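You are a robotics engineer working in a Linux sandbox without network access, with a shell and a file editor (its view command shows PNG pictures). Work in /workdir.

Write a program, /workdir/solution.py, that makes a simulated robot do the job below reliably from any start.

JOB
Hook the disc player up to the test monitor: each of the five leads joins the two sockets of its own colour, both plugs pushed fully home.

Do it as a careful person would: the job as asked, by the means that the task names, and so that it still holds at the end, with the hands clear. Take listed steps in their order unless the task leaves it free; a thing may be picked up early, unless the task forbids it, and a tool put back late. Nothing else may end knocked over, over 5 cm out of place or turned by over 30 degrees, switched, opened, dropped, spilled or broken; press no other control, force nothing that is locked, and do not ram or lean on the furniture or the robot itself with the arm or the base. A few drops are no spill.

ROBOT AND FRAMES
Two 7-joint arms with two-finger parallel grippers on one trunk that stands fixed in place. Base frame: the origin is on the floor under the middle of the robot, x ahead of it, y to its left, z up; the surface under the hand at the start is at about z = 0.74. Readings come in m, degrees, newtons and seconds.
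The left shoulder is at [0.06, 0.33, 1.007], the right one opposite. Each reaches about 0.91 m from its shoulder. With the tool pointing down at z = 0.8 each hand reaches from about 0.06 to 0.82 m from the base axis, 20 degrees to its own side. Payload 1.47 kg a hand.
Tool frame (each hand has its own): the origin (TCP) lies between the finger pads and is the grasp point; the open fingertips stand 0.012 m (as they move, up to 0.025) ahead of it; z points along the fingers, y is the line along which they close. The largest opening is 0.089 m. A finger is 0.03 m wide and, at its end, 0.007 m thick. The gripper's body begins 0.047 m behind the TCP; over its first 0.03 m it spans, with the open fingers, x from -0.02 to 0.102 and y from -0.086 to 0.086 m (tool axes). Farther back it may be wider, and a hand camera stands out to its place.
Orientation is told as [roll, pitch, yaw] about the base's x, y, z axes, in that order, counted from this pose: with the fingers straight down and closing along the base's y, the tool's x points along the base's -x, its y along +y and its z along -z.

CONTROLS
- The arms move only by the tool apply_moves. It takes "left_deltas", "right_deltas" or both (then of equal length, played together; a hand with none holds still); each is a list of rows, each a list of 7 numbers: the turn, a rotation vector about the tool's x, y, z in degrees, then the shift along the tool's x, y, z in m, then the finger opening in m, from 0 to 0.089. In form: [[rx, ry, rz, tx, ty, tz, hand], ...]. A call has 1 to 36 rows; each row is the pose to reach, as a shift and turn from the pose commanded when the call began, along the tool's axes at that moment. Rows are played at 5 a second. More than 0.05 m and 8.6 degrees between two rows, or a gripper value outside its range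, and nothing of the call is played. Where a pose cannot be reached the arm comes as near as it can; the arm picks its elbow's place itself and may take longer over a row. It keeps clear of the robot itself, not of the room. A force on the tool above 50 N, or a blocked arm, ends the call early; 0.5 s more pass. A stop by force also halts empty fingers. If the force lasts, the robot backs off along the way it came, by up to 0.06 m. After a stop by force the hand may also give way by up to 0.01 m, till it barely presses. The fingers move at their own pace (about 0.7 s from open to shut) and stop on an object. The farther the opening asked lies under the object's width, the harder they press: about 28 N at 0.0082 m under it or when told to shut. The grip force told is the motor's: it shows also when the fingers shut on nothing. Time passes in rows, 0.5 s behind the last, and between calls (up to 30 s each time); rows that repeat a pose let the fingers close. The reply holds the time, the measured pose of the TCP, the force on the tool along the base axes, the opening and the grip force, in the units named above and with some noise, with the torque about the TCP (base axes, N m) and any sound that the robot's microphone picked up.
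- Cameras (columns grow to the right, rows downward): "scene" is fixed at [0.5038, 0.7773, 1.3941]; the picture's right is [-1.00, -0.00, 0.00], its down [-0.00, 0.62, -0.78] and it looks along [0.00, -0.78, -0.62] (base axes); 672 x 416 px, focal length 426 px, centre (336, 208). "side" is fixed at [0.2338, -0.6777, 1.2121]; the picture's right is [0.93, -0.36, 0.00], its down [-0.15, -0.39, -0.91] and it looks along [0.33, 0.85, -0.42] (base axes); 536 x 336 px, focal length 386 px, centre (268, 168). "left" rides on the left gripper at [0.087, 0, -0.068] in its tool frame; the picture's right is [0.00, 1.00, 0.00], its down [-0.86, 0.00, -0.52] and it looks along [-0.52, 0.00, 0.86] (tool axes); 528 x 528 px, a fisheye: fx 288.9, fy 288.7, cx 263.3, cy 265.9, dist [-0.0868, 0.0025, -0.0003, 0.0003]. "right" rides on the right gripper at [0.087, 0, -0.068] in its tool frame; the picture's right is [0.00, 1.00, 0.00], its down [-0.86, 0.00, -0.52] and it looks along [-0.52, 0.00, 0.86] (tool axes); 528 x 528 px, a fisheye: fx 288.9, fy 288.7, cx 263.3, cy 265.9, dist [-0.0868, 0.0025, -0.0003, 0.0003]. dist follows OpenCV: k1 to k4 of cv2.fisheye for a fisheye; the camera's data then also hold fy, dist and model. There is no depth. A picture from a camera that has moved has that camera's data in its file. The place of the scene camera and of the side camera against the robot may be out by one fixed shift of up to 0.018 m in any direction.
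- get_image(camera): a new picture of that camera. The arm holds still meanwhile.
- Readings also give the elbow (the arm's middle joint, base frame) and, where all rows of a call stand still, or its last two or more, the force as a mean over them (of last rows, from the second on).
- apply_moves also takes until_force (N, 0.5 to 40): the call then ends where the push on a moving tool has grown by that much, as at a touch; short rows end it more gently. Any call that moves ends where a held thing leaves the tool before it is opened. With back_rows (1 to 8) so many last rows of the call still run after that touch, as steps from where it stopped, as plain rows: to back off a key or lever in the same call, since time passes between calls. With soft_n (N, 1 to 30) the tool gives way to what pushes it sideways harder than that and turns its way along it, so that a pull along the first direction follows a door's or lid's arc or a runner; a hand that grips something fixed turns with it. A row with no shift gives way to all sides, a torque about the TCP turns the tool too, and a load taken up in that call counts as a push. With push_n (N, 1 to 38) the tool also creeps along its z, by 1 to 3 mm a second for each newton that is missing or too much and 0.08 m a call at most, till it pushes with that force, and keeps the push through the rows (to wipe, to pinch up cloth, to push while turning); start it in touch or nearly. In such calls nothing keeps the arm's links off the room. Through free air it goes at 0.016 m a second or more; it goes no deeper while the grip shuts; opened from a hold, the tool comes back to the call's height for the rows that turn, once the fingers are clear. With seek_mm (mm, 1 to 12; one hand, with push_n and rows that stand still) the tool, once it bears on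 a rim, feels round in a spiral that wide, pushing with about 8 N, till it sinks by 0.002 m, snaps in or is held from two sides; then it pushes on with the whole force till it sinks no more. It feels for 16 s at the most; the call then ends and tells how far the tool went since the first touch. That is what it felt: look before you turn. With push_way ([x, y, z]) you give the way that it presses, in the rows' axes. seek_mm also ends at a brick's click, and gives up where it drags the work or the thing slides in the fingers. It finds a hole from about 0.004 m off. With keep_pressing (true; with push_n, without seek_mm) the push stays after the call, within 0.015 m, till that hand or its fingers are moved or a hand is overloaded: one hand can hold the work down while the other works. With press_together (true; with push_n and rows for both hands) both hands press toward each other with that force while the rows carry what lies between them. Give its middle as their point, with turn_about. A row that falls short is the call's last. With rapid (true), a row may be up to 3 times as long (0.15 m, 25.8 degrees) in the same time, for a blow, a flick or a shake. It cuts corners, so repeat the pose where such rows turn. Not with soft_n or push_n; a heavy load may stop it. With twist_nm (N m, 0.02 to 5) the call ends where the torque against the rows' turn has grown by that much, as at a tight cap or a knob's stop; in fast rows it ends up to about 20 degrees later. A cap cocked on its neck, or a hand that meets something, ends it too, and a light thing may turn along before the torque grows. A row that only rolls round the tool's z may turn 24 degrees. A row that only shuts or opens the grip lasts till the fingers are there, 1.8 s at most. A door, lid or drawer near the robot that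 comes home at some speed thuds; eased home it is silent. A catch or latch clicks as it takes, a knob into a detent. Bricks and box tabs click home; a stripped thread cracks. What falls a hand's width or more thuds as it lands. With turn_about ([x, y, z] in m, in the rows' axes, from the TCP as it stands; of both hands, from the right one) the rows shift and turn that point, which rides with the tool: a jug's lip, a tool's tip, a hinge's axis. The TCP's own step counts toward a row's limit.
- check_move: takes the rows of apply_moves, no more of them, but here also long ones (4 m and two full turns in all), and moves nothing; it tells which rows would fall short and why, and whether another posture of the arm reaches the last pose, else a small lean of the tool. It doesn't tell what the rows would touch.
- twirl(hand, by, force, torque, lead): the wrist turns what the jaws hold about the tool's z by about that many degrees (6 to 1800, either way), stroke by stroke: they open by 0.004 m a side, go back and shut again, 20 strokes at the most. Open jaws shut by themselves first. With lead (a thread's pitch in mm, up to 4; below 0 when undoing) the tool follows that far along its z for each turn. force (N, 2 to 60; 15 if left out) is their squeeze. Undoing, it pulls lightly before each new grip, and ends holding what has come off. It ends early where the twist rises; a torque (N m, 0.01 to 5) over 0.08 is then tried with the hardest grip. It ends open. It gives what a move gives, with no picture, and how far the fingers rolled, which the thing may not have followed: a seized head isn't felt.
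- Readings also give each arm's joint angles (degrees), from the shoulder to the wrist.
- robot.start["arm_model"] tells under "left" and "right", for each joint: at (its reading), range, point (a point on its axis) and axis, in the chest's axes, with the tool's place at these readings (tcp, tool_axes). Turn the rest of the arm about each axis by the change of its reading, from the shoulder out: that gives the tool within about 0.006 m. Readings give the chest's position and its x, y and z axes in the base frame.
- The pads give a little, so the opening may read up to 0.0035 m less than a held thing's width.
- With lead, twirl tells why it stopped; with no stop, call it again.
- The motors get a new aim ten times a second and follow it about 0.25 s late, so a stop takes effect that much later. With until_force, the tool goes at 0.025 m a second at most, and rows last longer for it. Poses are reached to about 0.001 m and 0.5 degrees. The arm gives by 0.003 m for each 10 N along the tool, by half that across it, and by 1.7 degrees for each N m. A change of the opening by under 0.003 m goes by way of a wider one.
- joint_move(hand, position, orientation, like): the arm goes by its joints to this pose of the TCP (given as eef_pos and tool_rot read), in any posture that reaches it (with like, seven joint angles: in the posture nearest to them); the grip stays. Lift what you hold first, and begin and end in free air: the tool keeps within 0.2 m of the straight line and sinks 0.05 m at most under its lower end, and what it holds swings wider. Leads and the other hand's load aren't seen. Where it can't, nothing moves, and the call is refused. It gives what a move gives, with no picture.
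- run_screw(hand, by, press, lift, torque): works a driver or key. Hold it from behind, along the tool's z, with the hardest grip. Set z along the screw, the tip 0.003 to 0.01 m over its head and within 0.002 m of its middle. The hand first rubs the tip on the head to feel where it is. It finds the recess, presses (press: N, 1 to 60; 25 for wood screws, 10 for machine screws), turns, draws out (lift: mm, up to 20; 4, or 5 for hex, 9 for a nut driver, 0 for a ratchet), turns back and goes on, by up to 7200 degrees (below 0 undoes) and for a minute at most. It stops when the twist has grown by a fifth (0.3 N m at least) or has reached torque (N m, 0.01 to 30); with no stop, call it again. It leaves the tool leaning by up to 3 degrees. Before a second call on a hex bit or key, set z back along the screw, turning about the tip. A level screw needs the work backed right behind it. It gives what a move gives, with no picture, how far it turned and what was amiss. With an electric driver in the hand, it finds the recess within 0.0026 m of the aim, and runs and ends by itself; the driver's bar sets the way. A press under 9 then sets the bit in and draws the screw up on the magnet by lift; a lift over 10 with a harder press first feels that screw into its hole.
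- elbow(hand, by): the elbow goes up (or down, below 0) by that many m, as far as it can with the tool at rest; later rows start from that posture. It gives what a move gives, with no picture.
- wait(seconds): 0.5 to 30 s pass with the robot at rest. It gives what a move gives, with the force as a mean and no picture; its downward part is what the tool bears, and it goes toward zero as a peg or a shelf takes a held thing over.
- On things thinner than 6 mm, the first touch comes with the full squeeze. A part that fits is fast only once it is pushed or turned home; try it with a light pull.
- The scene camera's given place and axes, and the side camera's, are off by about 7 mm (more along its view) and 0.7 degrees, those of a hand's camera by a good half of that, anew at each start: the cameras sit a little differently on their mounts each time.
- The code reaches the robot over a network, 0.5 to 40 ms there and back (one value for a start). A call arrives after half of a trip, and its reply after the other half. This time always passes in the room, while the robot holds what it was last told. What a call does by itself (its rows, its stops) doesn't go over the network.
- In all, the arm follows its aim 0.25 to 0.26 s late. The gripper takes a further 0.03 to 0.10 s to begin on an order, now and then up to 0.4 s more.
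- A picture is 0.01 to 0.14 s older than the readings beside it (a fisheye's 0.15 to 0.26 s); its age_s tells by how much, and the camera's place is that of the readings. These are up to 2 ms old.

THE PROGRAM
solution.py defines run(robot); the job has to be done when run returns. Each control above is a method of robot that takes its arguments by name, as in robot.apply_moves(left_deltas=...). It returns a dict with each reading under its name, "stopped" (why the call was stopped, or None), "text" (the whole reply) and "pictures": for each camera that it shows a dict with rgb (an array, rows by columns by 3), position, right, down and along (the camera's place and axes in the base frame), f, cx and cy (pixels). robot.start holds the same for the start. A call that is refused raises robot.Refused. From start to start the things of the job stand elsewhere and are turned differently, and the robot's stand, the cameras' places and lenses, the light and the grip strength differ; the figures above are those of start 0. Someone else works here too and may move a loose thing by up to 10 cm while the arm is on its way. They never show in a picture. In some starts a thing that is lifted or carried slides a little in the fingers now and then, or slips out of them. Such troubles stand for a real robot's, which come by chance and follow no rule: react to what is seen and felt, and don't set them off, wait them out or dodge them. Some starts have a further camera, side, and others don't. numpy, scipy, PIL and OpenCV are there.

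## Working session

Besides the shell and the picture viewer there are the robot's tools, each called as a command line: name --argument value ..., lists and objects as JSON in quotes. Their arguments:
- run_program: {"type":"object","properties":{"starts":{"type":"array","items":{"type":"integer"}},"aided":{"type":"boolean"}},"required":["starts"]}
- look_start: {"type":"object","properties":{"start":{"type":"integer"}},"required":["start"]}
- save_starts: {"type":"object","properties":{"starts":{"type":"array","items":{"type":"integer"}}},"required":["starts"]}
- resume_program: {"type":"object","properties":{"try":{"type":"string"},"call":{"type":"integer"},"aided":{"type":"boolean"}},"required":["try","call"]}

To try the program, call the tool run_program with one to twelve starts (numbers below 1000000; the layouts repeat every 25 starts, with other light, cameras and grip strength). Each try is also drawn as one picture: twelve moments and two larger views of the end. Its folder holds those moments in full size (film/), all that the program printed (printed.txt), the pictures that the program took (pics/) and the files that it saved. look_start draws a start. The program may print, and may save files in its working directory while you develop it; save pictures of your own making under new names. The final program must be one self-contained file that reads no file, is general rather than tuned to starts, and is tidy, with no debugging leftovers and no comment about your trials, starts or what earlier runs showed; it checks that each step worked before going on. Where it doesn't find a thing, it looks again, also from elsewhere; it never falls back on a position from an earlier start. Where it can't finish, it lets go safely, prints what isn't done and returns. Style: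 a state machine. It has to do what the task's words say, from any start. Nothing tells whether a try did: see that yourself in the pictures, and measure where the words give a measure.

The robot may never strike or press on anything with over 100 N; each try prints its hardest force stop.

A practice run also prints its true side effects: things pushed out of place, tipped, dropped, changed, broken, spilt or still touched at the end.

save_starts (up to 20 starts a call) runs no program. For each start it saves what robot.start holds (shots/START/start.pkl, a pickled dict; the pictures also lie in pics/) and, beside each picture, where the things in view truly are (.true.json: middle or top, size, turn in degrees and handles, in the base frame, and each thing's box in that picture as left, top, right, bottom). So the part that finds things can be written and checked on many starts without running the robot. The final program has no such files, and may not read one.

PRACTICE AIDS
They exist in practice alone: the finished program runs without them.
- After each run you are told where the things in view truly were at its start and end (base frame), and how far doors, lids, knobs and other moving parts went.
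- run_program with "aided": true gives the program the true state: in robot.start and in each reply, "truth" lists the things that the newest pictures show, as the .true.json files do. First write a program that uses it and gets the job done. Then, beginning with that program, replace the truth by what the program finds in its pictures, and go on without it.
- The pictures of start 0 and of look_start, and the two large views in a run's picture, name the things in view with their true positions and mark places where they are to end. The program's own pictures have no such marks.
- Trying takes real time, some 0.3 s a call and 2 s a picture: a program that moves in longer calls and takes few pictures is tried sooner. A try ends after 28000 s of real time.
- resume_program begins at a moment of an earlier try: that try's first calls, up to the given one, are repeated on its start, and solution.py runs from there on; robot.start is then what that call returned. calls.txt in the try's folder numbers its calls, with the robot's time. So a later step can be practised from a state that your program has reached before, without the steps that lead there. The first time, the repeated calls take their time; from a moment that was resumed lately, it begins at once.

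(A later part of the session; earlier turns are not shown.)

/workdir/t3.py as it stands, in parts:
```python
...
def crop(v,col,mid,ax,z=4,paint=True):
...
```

run_program --starts '[200,201,202,203,204,205,206,207,208,209,210,211]' --aided false

```text
start 200: the program ran to its end; ended at 533 s after 301 calls; force stops 0; side effects: none; picture: runs/024_start200/film.png
truly, at the start (base frame, m): red phono lead middle [0.446, 0.116, 0.744]; red plug middle [0.428, 0.367, 0.746], turned 9.0 degrees; red plug middle [0.505, -0.126, 0.747], turned 112.0 degrees; white phono lead middle [0.433, -0.009, 0.743]; white plug middle [0.412, 0.237, 0.746], turned 16.0 degrees; white plug middle [0.484, -0.252, 0.746], turned 44.0 degrees; green phono lead middle [0.487, 0.06, 0.743]; green plug middle [0.551, 0.303, 0.746], turned 1.0 degrees; green plug middle [0.433, -0.185, 0.747], turned 75.0 degrees; orange phono lead middle [0.521, 0.031, 0.744]; orange plug middle [0.486, 0.274, 0.746], turned 8.0 degrees; orange plug middle [0.581, -0.21, 0.746], turned -180.0 degrees; blue phono lead middle [0.645, 0.139, 0.743]; blue plug middle [0.632, 0.39, 0.746], turned 14.0 degrees; blue plug middle [0.662, -0.112, 0.746], turned 23.0 degrees; blue damper middle [0.503, 0.476, 0.753], turned -90.0 degrees
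truly, at the end (base frame, m): red phono lead middle [0.576, 0.051, 0.758]; red plug middle [0.678, 0.227, 0.772], turned -80.0 degrees; red plug middle [0.68, -0.111, 0.772], turned -94.0 degrees; white phono lead middle [0.553, 0.105, 0.757]; white plug middle [0.683, 0.195, 0.772], turned -91.0 degrees; white plug middle [0.684, 0.02, 0.772], turned 88.0 degrees; green phono lead middle [0.563, 0.138, 0.755]; green plug middle [0.668, 0.293, 0.772], turned 113.0 degrees; green plug middle [0.683, -0.013, 0.772], turned 86.0 degrees; orange phono lead middle [0.558, 0.061, 0.753]; orange plug middle [0.688, 0.162, 0.772], turned -169.0 degrees; orange plug middle [0.682, -0.046, 0.772], turned -72.0 degrees; blue phono lead middle [0.574, 0.09, 0.753]; blue plug middle [0.673, 0.26, 0.772], turned 172.0 degrees; blue plug middle [0.681, -0.078, 0.772], turned -91.0 degrees; blue damper middle [0.503, 0.476, 0.753], turned -90.0 degrees
All five leads are home at both ends.

start 201: the program ran to its end; ended at 576 s after 327 calls; force stops 0; side effects: none; picture: runs/024_start201/film.png
truly, at the start (base frame, m): red phono lead middle [0.423, 0.048, 0.743]; red plug middle [0.395, 0.298, 0.746], turned 18.0 degrees; red plug middle [0.456, -0.201, 0.746], turned 22.0 degrees; white phono lead middle [0.509, 0.112, 0.743]; white plug middle [0.496, 0.363, 0.746], turned 18.0 degrees; white plug middle [0.527, -0.139, 0.746], turned 14.0 degrees; green phono lead middle [0.552, 0.172, 0.743]; green plug middle [0.559, 0.423, 0.746], turned 8.0 degrees; green plug middle [0.558, -0.079, 0.746], turned 12.0 degrees; orange phono lead middle [0.59, 0.087, 0.744]; orange plug middle [0.587, 0.337, 0.746], turned 163.0 degrees; orange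 plug middle [0.581, -0.163, 0.746], turned 173.0 degrees; blue phono lead middle [0.639, 0.161, 0.743]; blue plug middle [0.65, 0.413, 0.746], turned 9.0 degrees; blue plug middle [0.634, -0.09, 0.746], turned 18.0 degrees
truly, at the end (base frame, m): red phono lead middle [0.57, 0.126, 0.758]; red plug middle [0.696, 0.29, 0.772], turned -60.0 degrees; red plug middle [0.655, -0.043, 0.772], turned 68.0 degrees; white phono lead middle [0.554, 0.192, 0.753]; white plug middle [0.697, 0.257, 0.772], turned 160.0 degrees; white plug middle [0.664, 0.089, 0.772], turned 87.0 degrees; green phono lead middle [0.566, 0.217, 0.753]; green plug middle [0.693, 0.356, 0.772], turned 93.0 degrees; green plug middle [0.662, 0.056, 0.772], turned 85.0 degrees; orange phono lead middle [0.562, 0.131, 0.757]; orange plug middle [0.698, 0.224, 0.772], turned -88.0 degrees; orange plug middle [0.659, 0.023, 0.772], turned -94.0 degrees; blue phono lead middle [0.574, 0.166, 0.753]; blue plug middle [0.694, 0.323, 0.772], turned -88.0 degrees; blue plug middle [0.657, -0.01, 0.772], turned -93.0 degrees; blue damper middle [0.503, 0.526, 0.753], turned -90.0 degrees
All five leads are home at both ends.

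start 202: the program ran to its end; ended at 526 s after 297 calls; force stops 0; side effects: none; picture: runs/024_start202/film.png
truly, at the start (base frame, m): red phono lead middle [0.46, -0.065, 0.743]; red plug middle [0.414, 0.183, 0.746], turned 24.0 degrees; red plug middle [0.476, -0.315, 0.746], turned 25.0 degrees; white phono lead middle [0.486, 0.022, 0.743]; white plug middle [0.469, 0.273, 0.746], turned 166.0 degrees; white plug middle [0.503, -0.229, 0.746], turned 4.0 degrees; green phono lead middle [0.517, 0.007, 0.743]; green plug middle [0.509, 0.248, 0.746], turned 146.0 degrees; green plug middle [0.537, -0.233, 0.746], turned 156.0 degrees; orange phono lead middle [0.495, -0.039, 0.745]; orange plug middle [0.535, 0.202, 0.746], turned 147.0 degrees; orange plug middle [0.514, -0.288, 0.746], turned 2.0 degrees; blue phono lead middle [0.631, 0.044, 0.743]; blue plug middle [0.611, 0.295, 0.746], turned 16.0 degrees; blue plug middle [0.657, -0.206, 0.746], turned 25.0 degrees; blue damper middle [0.503, 0.376, 0.753], turned -90.0 degrees
truly, at the end (base frame, m): red phono lead middle [0.582, -0.046, 0.76]; red plug middle [0.67, 0.132, 0.772], turned -94.0 degrees; red plug middle [0.695, -0.214, 0.772], turned 25.0 degrees; white phono lead middle [0.552, 0.009, 0.754]; white plug middle [0.672, 0.099, 0.772], turned -152.0 degrees; white plug middle [0.69, -0.082, 0.772], turned 40.0 degrees; green phono lead middle [0.569, 0.038, 0.754]; green plug middle [0.665, 0.198, 0.772], turned -96.0 degrees; green plug middle [0.691, -0.115, 0.772], turned -35.0 degrees; orange phono lead middle [0.558, -0.039, 0.753]; orange plug middle [0.675, 0.066, 0.772], turned -134.0 degrees; orange plug middle [0.692, -0.148, 0.772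], turned -61.0 degrees; blue phono lead middle [0.583, -0.011, 0.753]; blue plug middle [0.667, 0.165, 0.772], turned -114.0 degrees; blue plug middle [0.693, -0.181, 0.772], turned -37.0 degrees; blue damper middle [0.503, 0.376, 0.753], turned -90.0 degrees
All five leads are home at both ends.

start 203: the program ran to its end; ended at 601 s after 329 calls; force stops 0; side effects: none; picture: runs/024_start203/film.png
truly, at the start (base frame, m): red phono lead middle [0.474, 0.015, 0.743]; red plug middle [0.432, 0.262, 0.746], turned 19.0 degrees; red plug middle [0.522, -0.231, 0.746], turned 24.0 degrees; white phono lead middle [0.493, 0.001, 0.744]; white plug middle [0.506, 0.253, 0.746], turned 176.0 degrees; white plug middle [0.471, -0.249, 0.746], turned -4.0 degrees; green phono lead middle [0.54, 0.134, 0.743]; green plug middle [0.542, 0.386, 0.746], turned 17.0 degrees; green plug middle [0.543, -0.117, 0.746], turned 13.0 degrees; orange phono lead middle [0.683, 0.203, 0.743]; orange plug middle [0.752, 0.445, 0.746], turned -80.0 degrees; orange plug middle [0.616, -0.038, 0.747], turned 75.0 degrees; blue phono lead middle [0.652, 0.003, 0.743]; blue plug middle [0.622, 0.253, 0.746], turned 16.0 degrees; blue plug middle [0.686, -0.246, 0.746], turned 24.0 degrees; blue damper middle [0.503, 0.476, 0.753], turned -90.0 degrees
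truly, at the end (base frame, m): red phono lead middle [0.582, 0.088, 0.761]; red plug middle [0.678, 0.261, 0.772], turned 142.0 degrees; red plug middle [0.679, -0.094, 0.772], turned -25.0 degrees; white phono lead middle [0.553, 0.139, 0.754]; white plug middle [0.676, 0.229, 0.772], turned 87.0 degrees; white plug middle [0.687, 0.037, 0.772], turned 86.0 degrees; green phono lead middle [0.577, 0.171, 0.754]; green plug middle [0.681, 0.327, 0.772], turned 87.0 degrees; green plug middle [0.685, 0.004, 0.772], turned 84.0 degrees; orange phono lead middle [0.554, 0.092, 0.754]; orange plug middle [0.674, 0.196, 0.772], turned -103.0 degrees; orange plug middle [0.683, -0.029, 0.772], turned -15.0 degrees; blue phono lead middle [0.585, 0.121, 0.752]; blue plug middle [0.679, 0.294, 0.772], turned 92.0 degrees; blue plug middle [0.681, -0.061, 0.772], turned -92.0 degrees; blue damper middle [0.503, 0.476, 0.753], turned -90.0 degrees
All five leads are home at both ends.

start 204: the program ran to its end; ended at 517 s after 298 calls; force stops 0; side effects: none; picture: runs/024_start204/film.png
truly, at the start (base frame, m): red phono lead middle [0.417, -0.136, 0.743]; red plug middle [0.365, 0.11, 0.746], turned 23.0 degrees; red plug middle [0.473, -0.381, 0.746], turned 27.0 degrees; white phono lead middle [0.616, -0.114, 0.744]; white plug middle [0.664, 0.132, 0.746], turned -12.0 degrees; white plug middle [0.589, -0.364, 0.746], turned 172.0 degrees; green phono lead middle [0.558, 0.056, 0.743]; green plug middle [0.569, 0.307, 0.746], turned 15.0 degrees; green plug middle [0.553, -0.196, 0.746], turned 11.0 degrees; orange phono lead middle [0.589, 0.012, 0.743]; orange plug middle [0.6, 0.263, 0.746], turned 7.0 degrees; orange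 plug middle [0.583, -0.24, 0.746], turned 14.0 degrees; blue phono lead middle [0.626, -0.025, 0.743]; blue plug middle [0.639, 0.225, 0.746], turned 6.0 degrees; blue plug middle [0.619, -0.274, 0.746], turned 13.0 degrees; blue damper middle [0.503, 0.376, 0.753], turned -90.0 degrees
truly, at the end (base frame, m): red phono lead middle [0.576, -0.017, 0.76]; red plug middle [0.689, 0.146, 0.772], turned -142.0 degrees; red plug middle [0.668, -0.196, 0.772], turned 77.0 degrees; white phono lead middle [0.606, -0.026, 0.754]; white plug middle [0.689, 0.113, 0.772], turned 90.0 degrees; white plug middle [0.683, -0.065, 0.772], turned -102.0 degrees; green phono lead middle [0.573, 0.065, 0.756]; green plug middle [0.689, 0.212, 0.772], turned 98.0 degrees; green plug middle [0.679, -0.098, 0.772], turned -87.0 degrees; orange phono lead middle [0.561, 0.0, 0.754]; orange plug middle [0.689, 0.081, 0.772], turned -108.0 degrees; orange plug middle [0.676, -0.131, 0.772], turned 83.0 degrees; blue phono lead middle [0.59, 0.023, 0.753]; blue plug middle [0.689, 0.18, 0.772], turned 90.0 degrees; blue plug middle [0.672, -0.163, 0.772], turned -55.0 degrees; blue damper middle [0.503, 0.376, 0.753], turned -90.0 degrees
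All five leads are home at both ends.

start 205: the program ran to its end; ended at 540 s after 312 calls; force stops 0; side effects: none; picture: runs/024_start205/film.png
truly, at the start (base frame, m): red phono lead middle [0.424, 0.102, 0.743]; red plug middle [0.444, 0.352, 0.746], turned 7.0 degrees; red plug middle [0.409, -0.15, 0.746], turned 11.0 degrees; white phono lead middle [0.503, 0.155, 0.743]; white plug middle [0.512, 0.406, 0.746], turned 14.0 degrees; white plug middle [0.501, -0.097, 0.746], turned 9.0 degrees; green phono lead middle [0.565, 0.077, 0.744]; green plug middle [0.575, 0.327, 0.746], turned 0.0 degrees; green plug middle [0.575, -0.174, 0.746], turned -179.0 degrees; orange phono lead middle [0.56, 0.188, 0.743]; orange plug middle [0.546, 0.429, 0.746], turned 145.0 degrees; orange plug middle [0.599, -0.056, 0.746], turned 140.0 degrees; blue phono lead middle [0.644, 0.16, 0.743]; blue plug middle [0.659, 0.411, 0.746], turned 8.0 degrees; blue plug middle [0.635, -0.092, 0.746], turned 17.0 degrees; blue damper middle [0.503, 0.526, 0.753], turned -90.0 degrees
truly, at the end (base frame, m): red phono lead middle [0.577, 0.131, 0.761]; red plug middle [0.677, 0.3, 0.772], turned -105.0 degrees; red plug middle [0.681, -0.046, 0.772], turned -23.0 degrees; white phono lead middle [0.558, 0.18, 0.755]; white plug middle [0.679, 0.267, 0.772], turned -114.0 degrees; white plug middle [0.696, 0.085, 0.772], turned -94.0 degrees; green phono lead middle [0.572, 0.207, 0.754]; green plug middle [0.674, 0.366, 0.772], turned -109.0 degrees; green plug middle [0.692, 0.052, 0.772], turned -95.0 degrees; orange phono lead middle [0.575, 0.167, 0.755]; orange plug middle [0.681, 0.235, 0.772], turned 109.0 degrees; orange plug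 middle [0.688, 0.019, 0.772], turned 83.0 degrees; blue phono lead middle [0.58, 0.164, 0.753]; blue plug middle [0.676, 0.333, 0.772], turned 94.0 degrees; blue plug middle [0.685, -0.014, 0.772], turned 82.0 degrees; blue damper middle [0.503, 0.526, 0.753], turned -90.0 degrees
All five leads are home at both ends.

start 206: the program ran to its end; ended at 524 s after 297 calls; force stops 0; side effects: none; picture: runs/024_start206/film.png
truly, at the start (base frame, m): red phono lead middle [0.48, -0.077, 0.743]; red plug middle [0.457, 0.174, 0.746], turned 17.0 degrees; red plug middle [0.508, -0.327, 0.746], turned 21.0 degrees; white phono lead middle [0.438, -0.11, 0.743]; white plug middle [0.419, 0.141, 0.746], turned 24.0 degrees; white plug middle [0.461, -0.36, 0.746], turned 19.0 degrees; green phono lead middle [0.641, -0.129, 0.746]; green plug middle [0.622, 0.122, 0.746], turned -178.0 degrees; green plug middle [0.643, -0.381, 0.746], turned -2.0 degrees; orange phono lead middle [0.634, -0.021, 0.743]; orange plug middle [0.67, 0.228, 0.746], turned -4.0 degrees; orange plug middle [0.608, -0.272, 0.746], turned -33.0 degrees; blue phono lead middle [0.617, -0.028, 0.744]; blue plug middle [0.63, 0.216, 0.746], turned 140.0 degrees; blue plug middle [0.638, -0.275, 0.746], turned 177.0 degrees; blue damper middle [0.503, 0.376, 0.753], turned -90.0 degrees
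truly, at the end (base frame, m): red phono lead middle [0.586, -0.04, 0.755]; red plug middle [0.691, 0.124, 0.772], turned 154.0 degrees; red plug middle [0.69, -0.209, 0.772], turned -49.0 degrees; white phono lead middle [0.561, 0.016, 0.756]; white plug middle [0.693, 0.091, 0.772], turned -92.0 degrees; white plug middle [0.689, -0.077, 0.772], turned 40.0 degrees; green phono lead middle [0.581, 0.026, 0.757]; green plug middle [0.686, 0.19, 0.771], turned -83.0 degrees; green plug middle [0.689, -0.11, 0.772], turned 91.0 degrees; orange phono lead middle [0.591, -0.016, 0.753]; orange plug middle [0.695, 0.058, 0.772], turned -87.0 degrees; orange plug middle [0.689, -0.143, 0.772], turned 91.0 degrees; blue phono lead middle [0.587, -0.004, 0.753]; blue plug middle [0.688, 0.157, 0.772], turned -159.0 degrees; blue plug middle [0.69, -0.176, 0.772], turned 87.0 degrees; blue damper middle [0.503, 0.376, 0.753], turned -90.0 degrees
All five leads are home at both ends.

start 207: the program ran to its end; ended at 516 s after 297 calls; force stops 0; side effects: none; picture: runs/024_start207/film.png
truly, at the start (base frame, m): red phono lead middle [0.513, 0.035, 0.743]; red plug middle [0.461, 0.277, 0.746], turned 164.0 degrees; red plug middle [0.575, -0.206, 0.746], turned 33.0 degrees; white phono lead middle [0.49, 0.2, 0.744]; white plug middle [0.468, 0.449, 0.746], turned 12.0 degrees; white plug middle [0.497, -0.048, 0.747], turned 83.0 degrees; green phono lead middle [0.623, 0.063, 0.743]; green plug middle [0.569, 0.305, 0.747], turned 104.0 degrees; green plug middle [0.665, -0.179, 0.746], turned 160.0 degrees; orange phono lead middle [0.586, 0.18, 0.743]; orange plug middle [0.606, 0.431, 0.746], turned 3.0 degrees; orange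 plug middle [0.572, -0.071, 0.746], turned 23.0 degrees; blue phono lead middle [0.625, 0.125, 0.744]; blue plug middle [0.651, 0.374, 0.746], turned 20.0 degrees; blue plug middle [0.606, -0.126, 0.746], turned 1.0 degrees; blue damper middle [0.503, 0.526, 0.753], turned -90.0 degrees
truly, at the end (base frame, m): red phono lead middle [0.584, 0.118, 0.763]; red plug middle [0.694, 0.29, 0.772], turned 112.0 degrees; red plug middle [0.673, -0.057, 0.772], turned 44.0 degrees; white phono lead middle [0.552, 0.175, 0.755]; white plug middle [0.695, 0.257, 0.772], turned 133.0 degrees; white plug middle [0.666, 0.075, 0.772], turned 94.0 degrees; green phono lead middle [0.608, 0.194, 0.76]; green plug middle [0.692, 0.356, 0.772], turned -22.0 degrees; green plug middle [0.668, 0.042, 0.772], turned 92.0 degrees; orange phono lead middle [0.56, 0.133, 0.753]; orange plug middle [0.696, 0.224, 0.772], turned -138.0 degrees; orange plug middle [0.669, 0.009, 0.772], turned 93.0 degrees; blue phono lead middle [0.593, 0.153, 0.754]; blue plug middle [0.693, 0.323, 0.772], turned -120.0 degrees; blue plug middle [0.671, -0.024, 0.772], turned -25.0 degrees; blue damper middle [0.503, 0.526, 0.753], turned -90.0 degrees
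All five leads are home at both ends.

start 208: the program ran to its end; ended at 513 s after 296 calls; force stops 0; side effects: none; picture: runs/024_start208/film.png
truly, at the start (base frame, m): red phono lead middle [0.479, -0.035, 0.744]; red plug middle [0.474, 0.21, 0.746], turned 77.0 degrees; red plug middle [0.538, -0.278, 0.746], turned 11.0 degrees; white phono lead middle [0.46, 0.106, 0.743]; white plug middle [0.422, 0.35, 0.746], turned 34.0 degrees; white plug middle [0.472, -0.134, 0.746], turned 88.0 degrees; green phono lead middle [0.541, 0.118, 0.743]; green plug middle [0.525, 0.369, 0.746], turned 21.0 degrees; green plug middle [0.562, -0.133, 0.746], turned 17.0 degrees; orange phono lead middle [0.597, 0.132, 0.743]; orange plug middle [0.595, 0.383, 0.746], turned 11.0 degrees; orange plug middle [0.604, -0.12, 0.746], turned 19.0 degrees; blue phono lead middle [0.659, 0.139, 0.743]; blue plug middle [0.674, 0.39, 0.746], turned 8.0 degrees; blue plug middle [0.648, -0.112, 0.746], turned 17.0 degrees; blue damper middle [0.503, 0.476, 0.753], turned -90.0 degrees
truly, at the end (base frame, m): red phono lead middle [0.598, 0.066, 0.759]; red plug middle [0.702, 0.24, 0.772], turned 112.0 degrees; red plug middle [0.694, -0.106, 0.772], turned 24.0 degrees; white phono lead middle [0.57, 0.139, 0.756]; white plug middle [0.702, 0.207, 0.772], turned -91.0 degrees; white plug middle [0.69, 0.026, 0.772], turned 90.0 degrees; green phono lead middle [0.588, 0.153, 0.755]; green plug middle [0.702, 0.306, 0.772], turned -136.0 degrees; green plug middle [0.691, -0.007, 0.772], turned 90.0 degrees; orange phono lead middle [0.575, 0.086, 0.753]; orange plug middle [0.702, 0.174, 0.772], turned 147.0 degrees; orange plug middle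 [0.692, -0.04, 0.772], turned 91.0 degrees; blue phono lead middle [0.6, 0.104, 0.753]; blue plug middle [0.702, 0.273, 0.772], turned 112.0 degrees; blue plug middle [0.693, -0.073, 0.772], turned 91.0 degrees; blue damper middle [0.503, 0.476, 0.753], turned -90.0 degrees
All five leads are home at both ends.

start 209: the program ran to its end; ended at 554 s after 312 calls; force stops 0; side effects: none; picture: runs/024_start209/film.png
truly, at the start (base frame, m): red phono lead middle [0.436, 0.029, 0.743]; red plug middle [0.473, 0.278, 0.746], turned 3.0 degrees; red plug middle [0.405, -0.22, 0.746], turned 7.0 degrees; white phono lead middle [0.479, -0.051, 0.743]; white plug middle [0.522, 0.197, 0.746], turned 10.0 degrees; white plug middle [0.442, -0.3, 0.746], turned 5.0 degrees; green phono lead middle [0.651, -0.033, 0.743]; green plug middle [0.65, 0.219, 0.746], turned 18.0 degrees; green plug middle [0.657, -0.284, 0.746], turned 13.0 degrees; orange phono lead middle [0.562, 0.017, 0.744]; orange plug middle [0.607, 0.261, 0.746], turned 0.0 degrees; orange plug middle [0.559, -0.233, 0.746], turned 9.0 degrees; blue phono lead middle [0.589, 0.061, 0.743]; blue plug middle [0.561, 0.31, 0.746], turned 17.0 degrees; blue plug middle [0.622, -0.188, 0.746], turned 21.0 degrees; blue damper middle [0.503, 0.426, 0.753], turned -90.0 degrees
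truly, at the end (base frame, m): red phono lead middle [0.59, 0.011, 0.76]; red plug middle [0.685, 0.187, 0.772], turned -89.0 degrees; red plug middle [0.699, -0.16, 0.772], turned 160.0 degrees; white phono lead middle [0.565, 0.056, 0.754]; white plug middle [0.691, 0.155, 0.772], turned 100.0 degrees; white plug middle [0.699, -0.028, 0.772], turned 87.0 degrees; green phono lead middle [0.582, 0.078, 0.753]; green plug middle [0.675, 0.252, 0.772], turned 179.0 degrees; green plug middle [0.699, -0.061, 0.772], turned 7.0 degrees; orange phono lead middle [0.571, 0.015, 0.754]; orange plug middle [0.696, 0.122, 0.772], turned -82.0 degrees; orange plug middle [0.699, -0.094, 0.772], turned -89.0 degrees; blue phono lead middle [0.59, 0.047, 0.752]; blue plug middle [0.68, 0.22, 0.772], turned -167.0 degrees; blue plug middle [0.699, -0.127, 0.772], turned 66.0 degrees; blue damper middle [0.503, 0.426, 0.753], turned -90.0 degrees
All five leads are home at both ends.

start 210: the program ran to its end; ended at 559 s after 316 calls; force stops 0; side effects: none; picture: runs/024_start210/film.png
truly, at the start (base frame, m): red phono lead middle [0.43, 0.064, 0.743]; red plug middle [0.429, 0.314, 0.746], turned 9.0 degrees; red plug middle [0.445, -0.187, 0.746], turned 19.0 degrees; white phono lead middle [0.438, 0.029, 0.744]; white plug middle [0.496, 0.273, 0.746], turned 169.0 degrees; white plug middle [0.398, -0.219, 0.746], turned 1.0 degrees; green phono lead middle [0.572, 0.026, 0.743]; green plug middle [0.559, 0.277, 0.746], turned 18.0 degrees; green plug middle [0.59, -0.225, 0.746], turned 14.0 degrees; orange phono lead middle [0.591, 0.149, 0.743]; orange plug middle [0.583, 0.401, 0.746], turned 12.0 degrees; orange plug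 middle [0.603, -0.102, 0.746], turned 21.0 degrees; blue phono lead middle [0.639, 0.087, 0.743]; blue plug middle [0.628, 0.338, 0.746], turned 14.0 degrees; blue plug middle [0.655, -0.164, 0.746], turned 23.0 degrees; blue damper middle [0.503, 0.476, 0.753], turned -90.0 degrees
truly, at the end (base frame, m): red phono lead middle [0.574, 0.066, 0.76]; red plug middle [0.663, 0.235, 0.772], turned -147.0 degrees; red plug middle [0.686, -0.104, 0.772], turned -18.0 degrees; white phono lead middle [0.544, 0.116, 0.756]; white plug middle [0.662, 0.202, 0.772], turned 77.0 degrees; white plug middle [0.684, 0.028, 0.772], turned -87.0 degrees; green phono lead middle [0.576, 0.129, 0.755]; green plug middle [0.665, 0.301, 0.772], turned 88.0 degrees; green plug middle [0.685, -0.005, 0.772], turned 91.0 degrees; orange phono lead middle [0.549, 0.079, 0.754]; orange plug middle [0.661, 0.169, 0.772], turned 147.0 degrees; orange plug middle [0.685, -0.038, 0.772], turned -43.0 degrees; blue phono lead middle [0.576, 0.099, 0.754]; blue plug middle [0.664, 0.268, 0.772], turned 89.0 degrees; blue plug middle [0.686, -0.071, 0.772], turned -81.0 degrees; blue damper middle [0.503, 0.476, 0.753], turned -90.0 degrees
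All five leads are home at both ends.

start 211: the program ran to its end; ended at 517 s after 295 calls; force stops 0; side effects: none; picture: runs/024_start211/film.png
truly, at the start (base frame, m): red phono lead middle [0.594, 0.098, 0.743]; red plug middle [0.653, 0.338, 0.746], turned 8.0 degrees; red plug middle [0.558, -0.146, 0.746], turned 14.0 degrees; white phono lead middle [0.599, 0.109, 0.745]; white plug middle [0.608, 0.356, 0.746], turned 168.0 degrees; white plug middle [0.609, -0.138, 0.746], turned -1.0 degrees; green phono lead middle [0.503, 0.176, 0.743]; green plug middle [0.537, 0.426, 0.746], turned 10.0 degrees; green plug middle [0.474, -0.073, 0.746], turned 6.0 degrees; orange phono lead middle [0.611, 0.081, 0.745]; orange plug middle [0.579, 0.325, 0.746], turned -2.0 degrees; orange plug middle [0.677, -0.16, 0.746], turned -171.0 degrees; blue phono lead middle [0.66, 0.178, 0.743]; blue plug middle [0.674, 0.429, 0.746], turned 0.0 degrees; blue plug middle [0.627, -0.069, 0.747], turned 83.0 degrees
truly, at the end (base frame, m): red phono lead middle [0.581, 0.185, 0.756]; red plug middle [0.696, 0.35, 0.772], turned 89.0 degrees; red plug middle [0.668, 0.011, 0.772], turned 85.0 degrees; white phono lead middle [0.614, 0.179, 0.757]; white plug middle [0.695, 0.317, 0.772], turned -91.0 degrees; white plug middle [0.677, 0.142, 0.772], turned -96.0 degrees; green phono lead middle [0.576, 0.271, 0.754]; green plug middle [0.698, 0.416, 0.772], turned -28.0 degrees; green plug middle [0.675, 0.109, 0.772], turned -89.0 degrees; orange phono lead middle [0.614, 0.138, 0.76]; orange plug middle [0.694, 0.284, 0.772], turned 68.0 degrees; orange plug middle [0.673, 0.076, 0.772], turned -93.0 degrees; blue phono lead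 middle [0.586, 0.223, 0.752]; blue plug middle [0.697, 0.383, 0.772], turned -94.0 degrees; blue plug middle [0.671, 0.043, 0.772], turned 83.0 degrees; blue damper middle [0.503, 0.576, 0.753], turned -90.0 degrees
All five leads are home at both ends.
```

```bash
cd /workdir && cp solution.py final_v7.py && rm -rf src_v7 && cp -r src src_v7 && ls runs/024_start200 && ls runs/024_start200/film | head -20 && head -c 1500 runs/024_start200/printed.txt && head -20 runs/024_start200/calls.txt | cut -c1-200
```

```text
calls.txt
film
film.png
pics
printed.txt
solution.py
00_0s.png
01_29s.png
02_47s.png
03_83s.png
04_111s.png
05_136s.png
06_180s.png
07_227s.png
08_296s.png
09_366s.png
10_437s.png
11_533s.png
All five leads are home at both ends.
1 4.1 s joint_move
2 8.3 s joint_move
3 11.5 s apply_moves
4 11.5 s get_image
5 12.6 s get_image
6 14.5 s apply_moves
7 14.5 s get_image
8 14.5 s get_image
9 16.2 s apply_moves
10 16.2 s get_image
11 16.2 s get_image
12 18.0 s apply_moves
13 18.0 s get_image
14 18.0 s get_image
15 20.3 s apply_moves
16 20.3 s get_image
17 20.3 s get_image
18 22.4 s apply_moves
19 22.4 s get_image
20 22.5 s get_image
```

View /workdir/runs/024_start206/film.png

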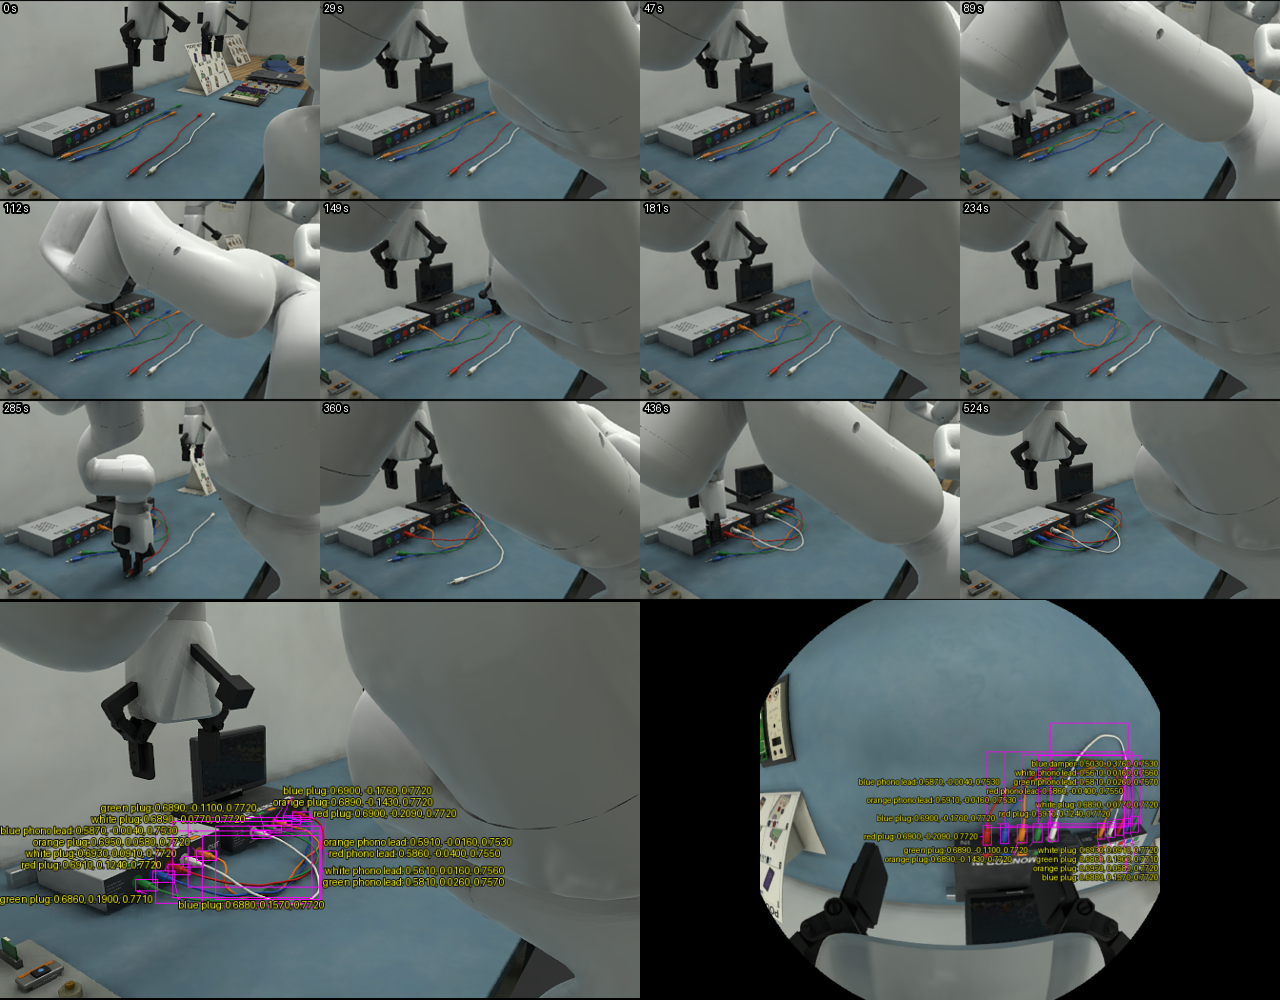

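```bash
cd /workdir && cat > ends024.txt <<'EOF'
200 .678 .227 .68 -.111 .683 .195 .684 .02 .668 .293 .683 -.013 .688 .162 .682 -.046 .673 .26 .681 -.078
201 .696 .29 .655 -.043 .697 .257 .664 .089 .693 .356 .662 .056 .698 .224 .659 .023 .694 .323 .657 -.01
202 .67 .132 .695 -.214 .672 .099 .69 -.082 .665 .198 .691 -.115 .675 .066 .692 -.148 .667 .165 .693 -.181
203 .678 .261 .679 -.094 .676 .229 .687 .037 .681 .327 .685 .004 .674 .196 .683 -.029 .679 .294 .681 -.061
204 .689 .146 .668 -.196 .689 .113 .683 -.065 .689 .212 .679 -.098 .689 .081 .676 -.131 .689 .18 .672 -.163
205 .677 .3 .681 -.046 .679 .267 .696 .085 .674 .366 .692 .052 .681 .235 .688 .019 .676 .333 .685 -.014
206 .691 .124 .69 -.209 .693 .091 .689 -.077 .686 .19 .689 -.11 .695 .058 .689 -.143 .688 .157 .69 -.176
207 .694 .29 .673 -.057 .695 .257 .666 .075 .692 .356 .668 .042 .696 .224 .669 .009 .693 .323 .671 -.024
208 .702 .24 .694 -.106 .702 .207 .69 .026 .702 .306 .691 -.007 .702 .174 .692 -.04 .702 .273 .693 -.073
209 .685 .187 .699 -.16 .691 .155 .699 -.028 .675 .252 .699 -.061 .696 .122 .699 -.094 .68 .22 .699 -.127
210 .663 .235 .686 -.104 .662 .202 .684 .028 .665 .301 .685 -.005 .661 .169 .685 -.038 .664 .268 .686 -.071
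211 .696 .35 .668 .011 .695 .317 .677 .142 .698 .416 .675 .109 .694 .284 .673 .076 .697 .383 .671 .043
EOF
cat > ends.py <<'EOF'
import sys,numpy as np
for l in open(sys.argv[1]):
    v=l.split(); p=np.array(v[1:],float).reshape(5,2,2); out=[]
    for k in (0,1):
        q=p[:,k]; q=q[np.argsort(q[:,1])]; c=q-q.mean(0); u=np.linalg.svd(c)[2]
        out.append("off-line %.1f mm, pitch %.1f-%.1f, yaw %.1f"%(np.abs(c@u[1]).max()*1e3,*(np.array([np.abs(np.diff(c@u[0])).min(),np.abs(np.diff(c@u[0])).max()])*1e3),np.degrees(np.arctan(-u[0][0]/u[0][1]))))
    print(v[0],' | '.join(out))
EOF
python3 ends.py ends024.txt
python3 - <<'EOF'
from PIL import Image
import glob
ims=[]
for s in range(200,212):
    fs=sorted(glob.glob(f'/workdir/runs/024_start{s}/pics/*.png'))
    l=[f for f in fs if 'left' in f][-1]; r=[f for f in fs if 'right' in f][-1]
    for f in (l,r):
        im=Image.open(f).convert('RGB').crop((134,150,394,330)).rotate(180); ims.append(im)
W,H=260,180
sheet=Image.new('RGB',(W*6,H*4))
for i,im in enumerate(ims): sheet.paste(im,((i%6)*W,(i//6)*H))
sheet.save('/workdir/v/ends024.png')
EOF
```

```text
200 off-line 0.1 mm, pitch 32.4-33.4, yaw 8.7 | off-line 0.0 mm, pitch 32.0-33.0, yaw -1.8
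201 off-line 0.4 mm, pitch 33.0-33.1, yaw 2.3 | off-line 0.4 mm, pitch 33.1-33.1, yaw -4.0
202 off-line 0.3 mm, pitch 33.1-33.1, yaw 4.3 | off-line 0.4 mm, pitch 33.0-33.1, yaw 2.1
203 off-line 0.4 mm, pitch 32.1-33.1, yaw -3.0 | off-line 0.0 mm, pitch 32.1-33.1, yaw -3.5
204 off-line 0.0 mm, pitch 32.0-34.0, yaw -0.0 | off-line 0.4 mm, pitch 32.2-33.2, yaw -6.5
205 off-line 0.4 mm, pitch 32.1-33.1, yaw 3.0 | off-line 0.4 mm, pitch 32.2-33.2, yaw -6.4
206 off-line 0.4 mm, pitch 33.1-33.1, yaw 4.0 | off-line 0.4 mm, pitch 33.0-33.0, yaw 0.5
207 off-line 0.0 mm, pitch 33.0-33.0, yaw 1.7 | off-line 0.4 mm, pitch 33.0-33.1, yaw 2.9
208 off-line 0.0 mm, pitch 33.0-33.0, yaw -0.0 | off-line 0.0 mm, pitch 33.0-33.0, yaw 1.7
209 off-line 0.4 mm, pitch 32.4-33.4, yaw 9.3 | off-line 0.0 mm, pitch 33.0-33.0, yaw -0.0
210 off-line 0.0 mm, pitch 33.0-33.0, yaw -1.7 | off-line 0.3 mm, pitch 33.0-33.0, yaw 0.9
211 off-line 0.0 mm, pitch 33.0-33.0, yaw -1.7 | off-line 0.4 mm, pitch 32.1-33.1, yaw -3.8
```

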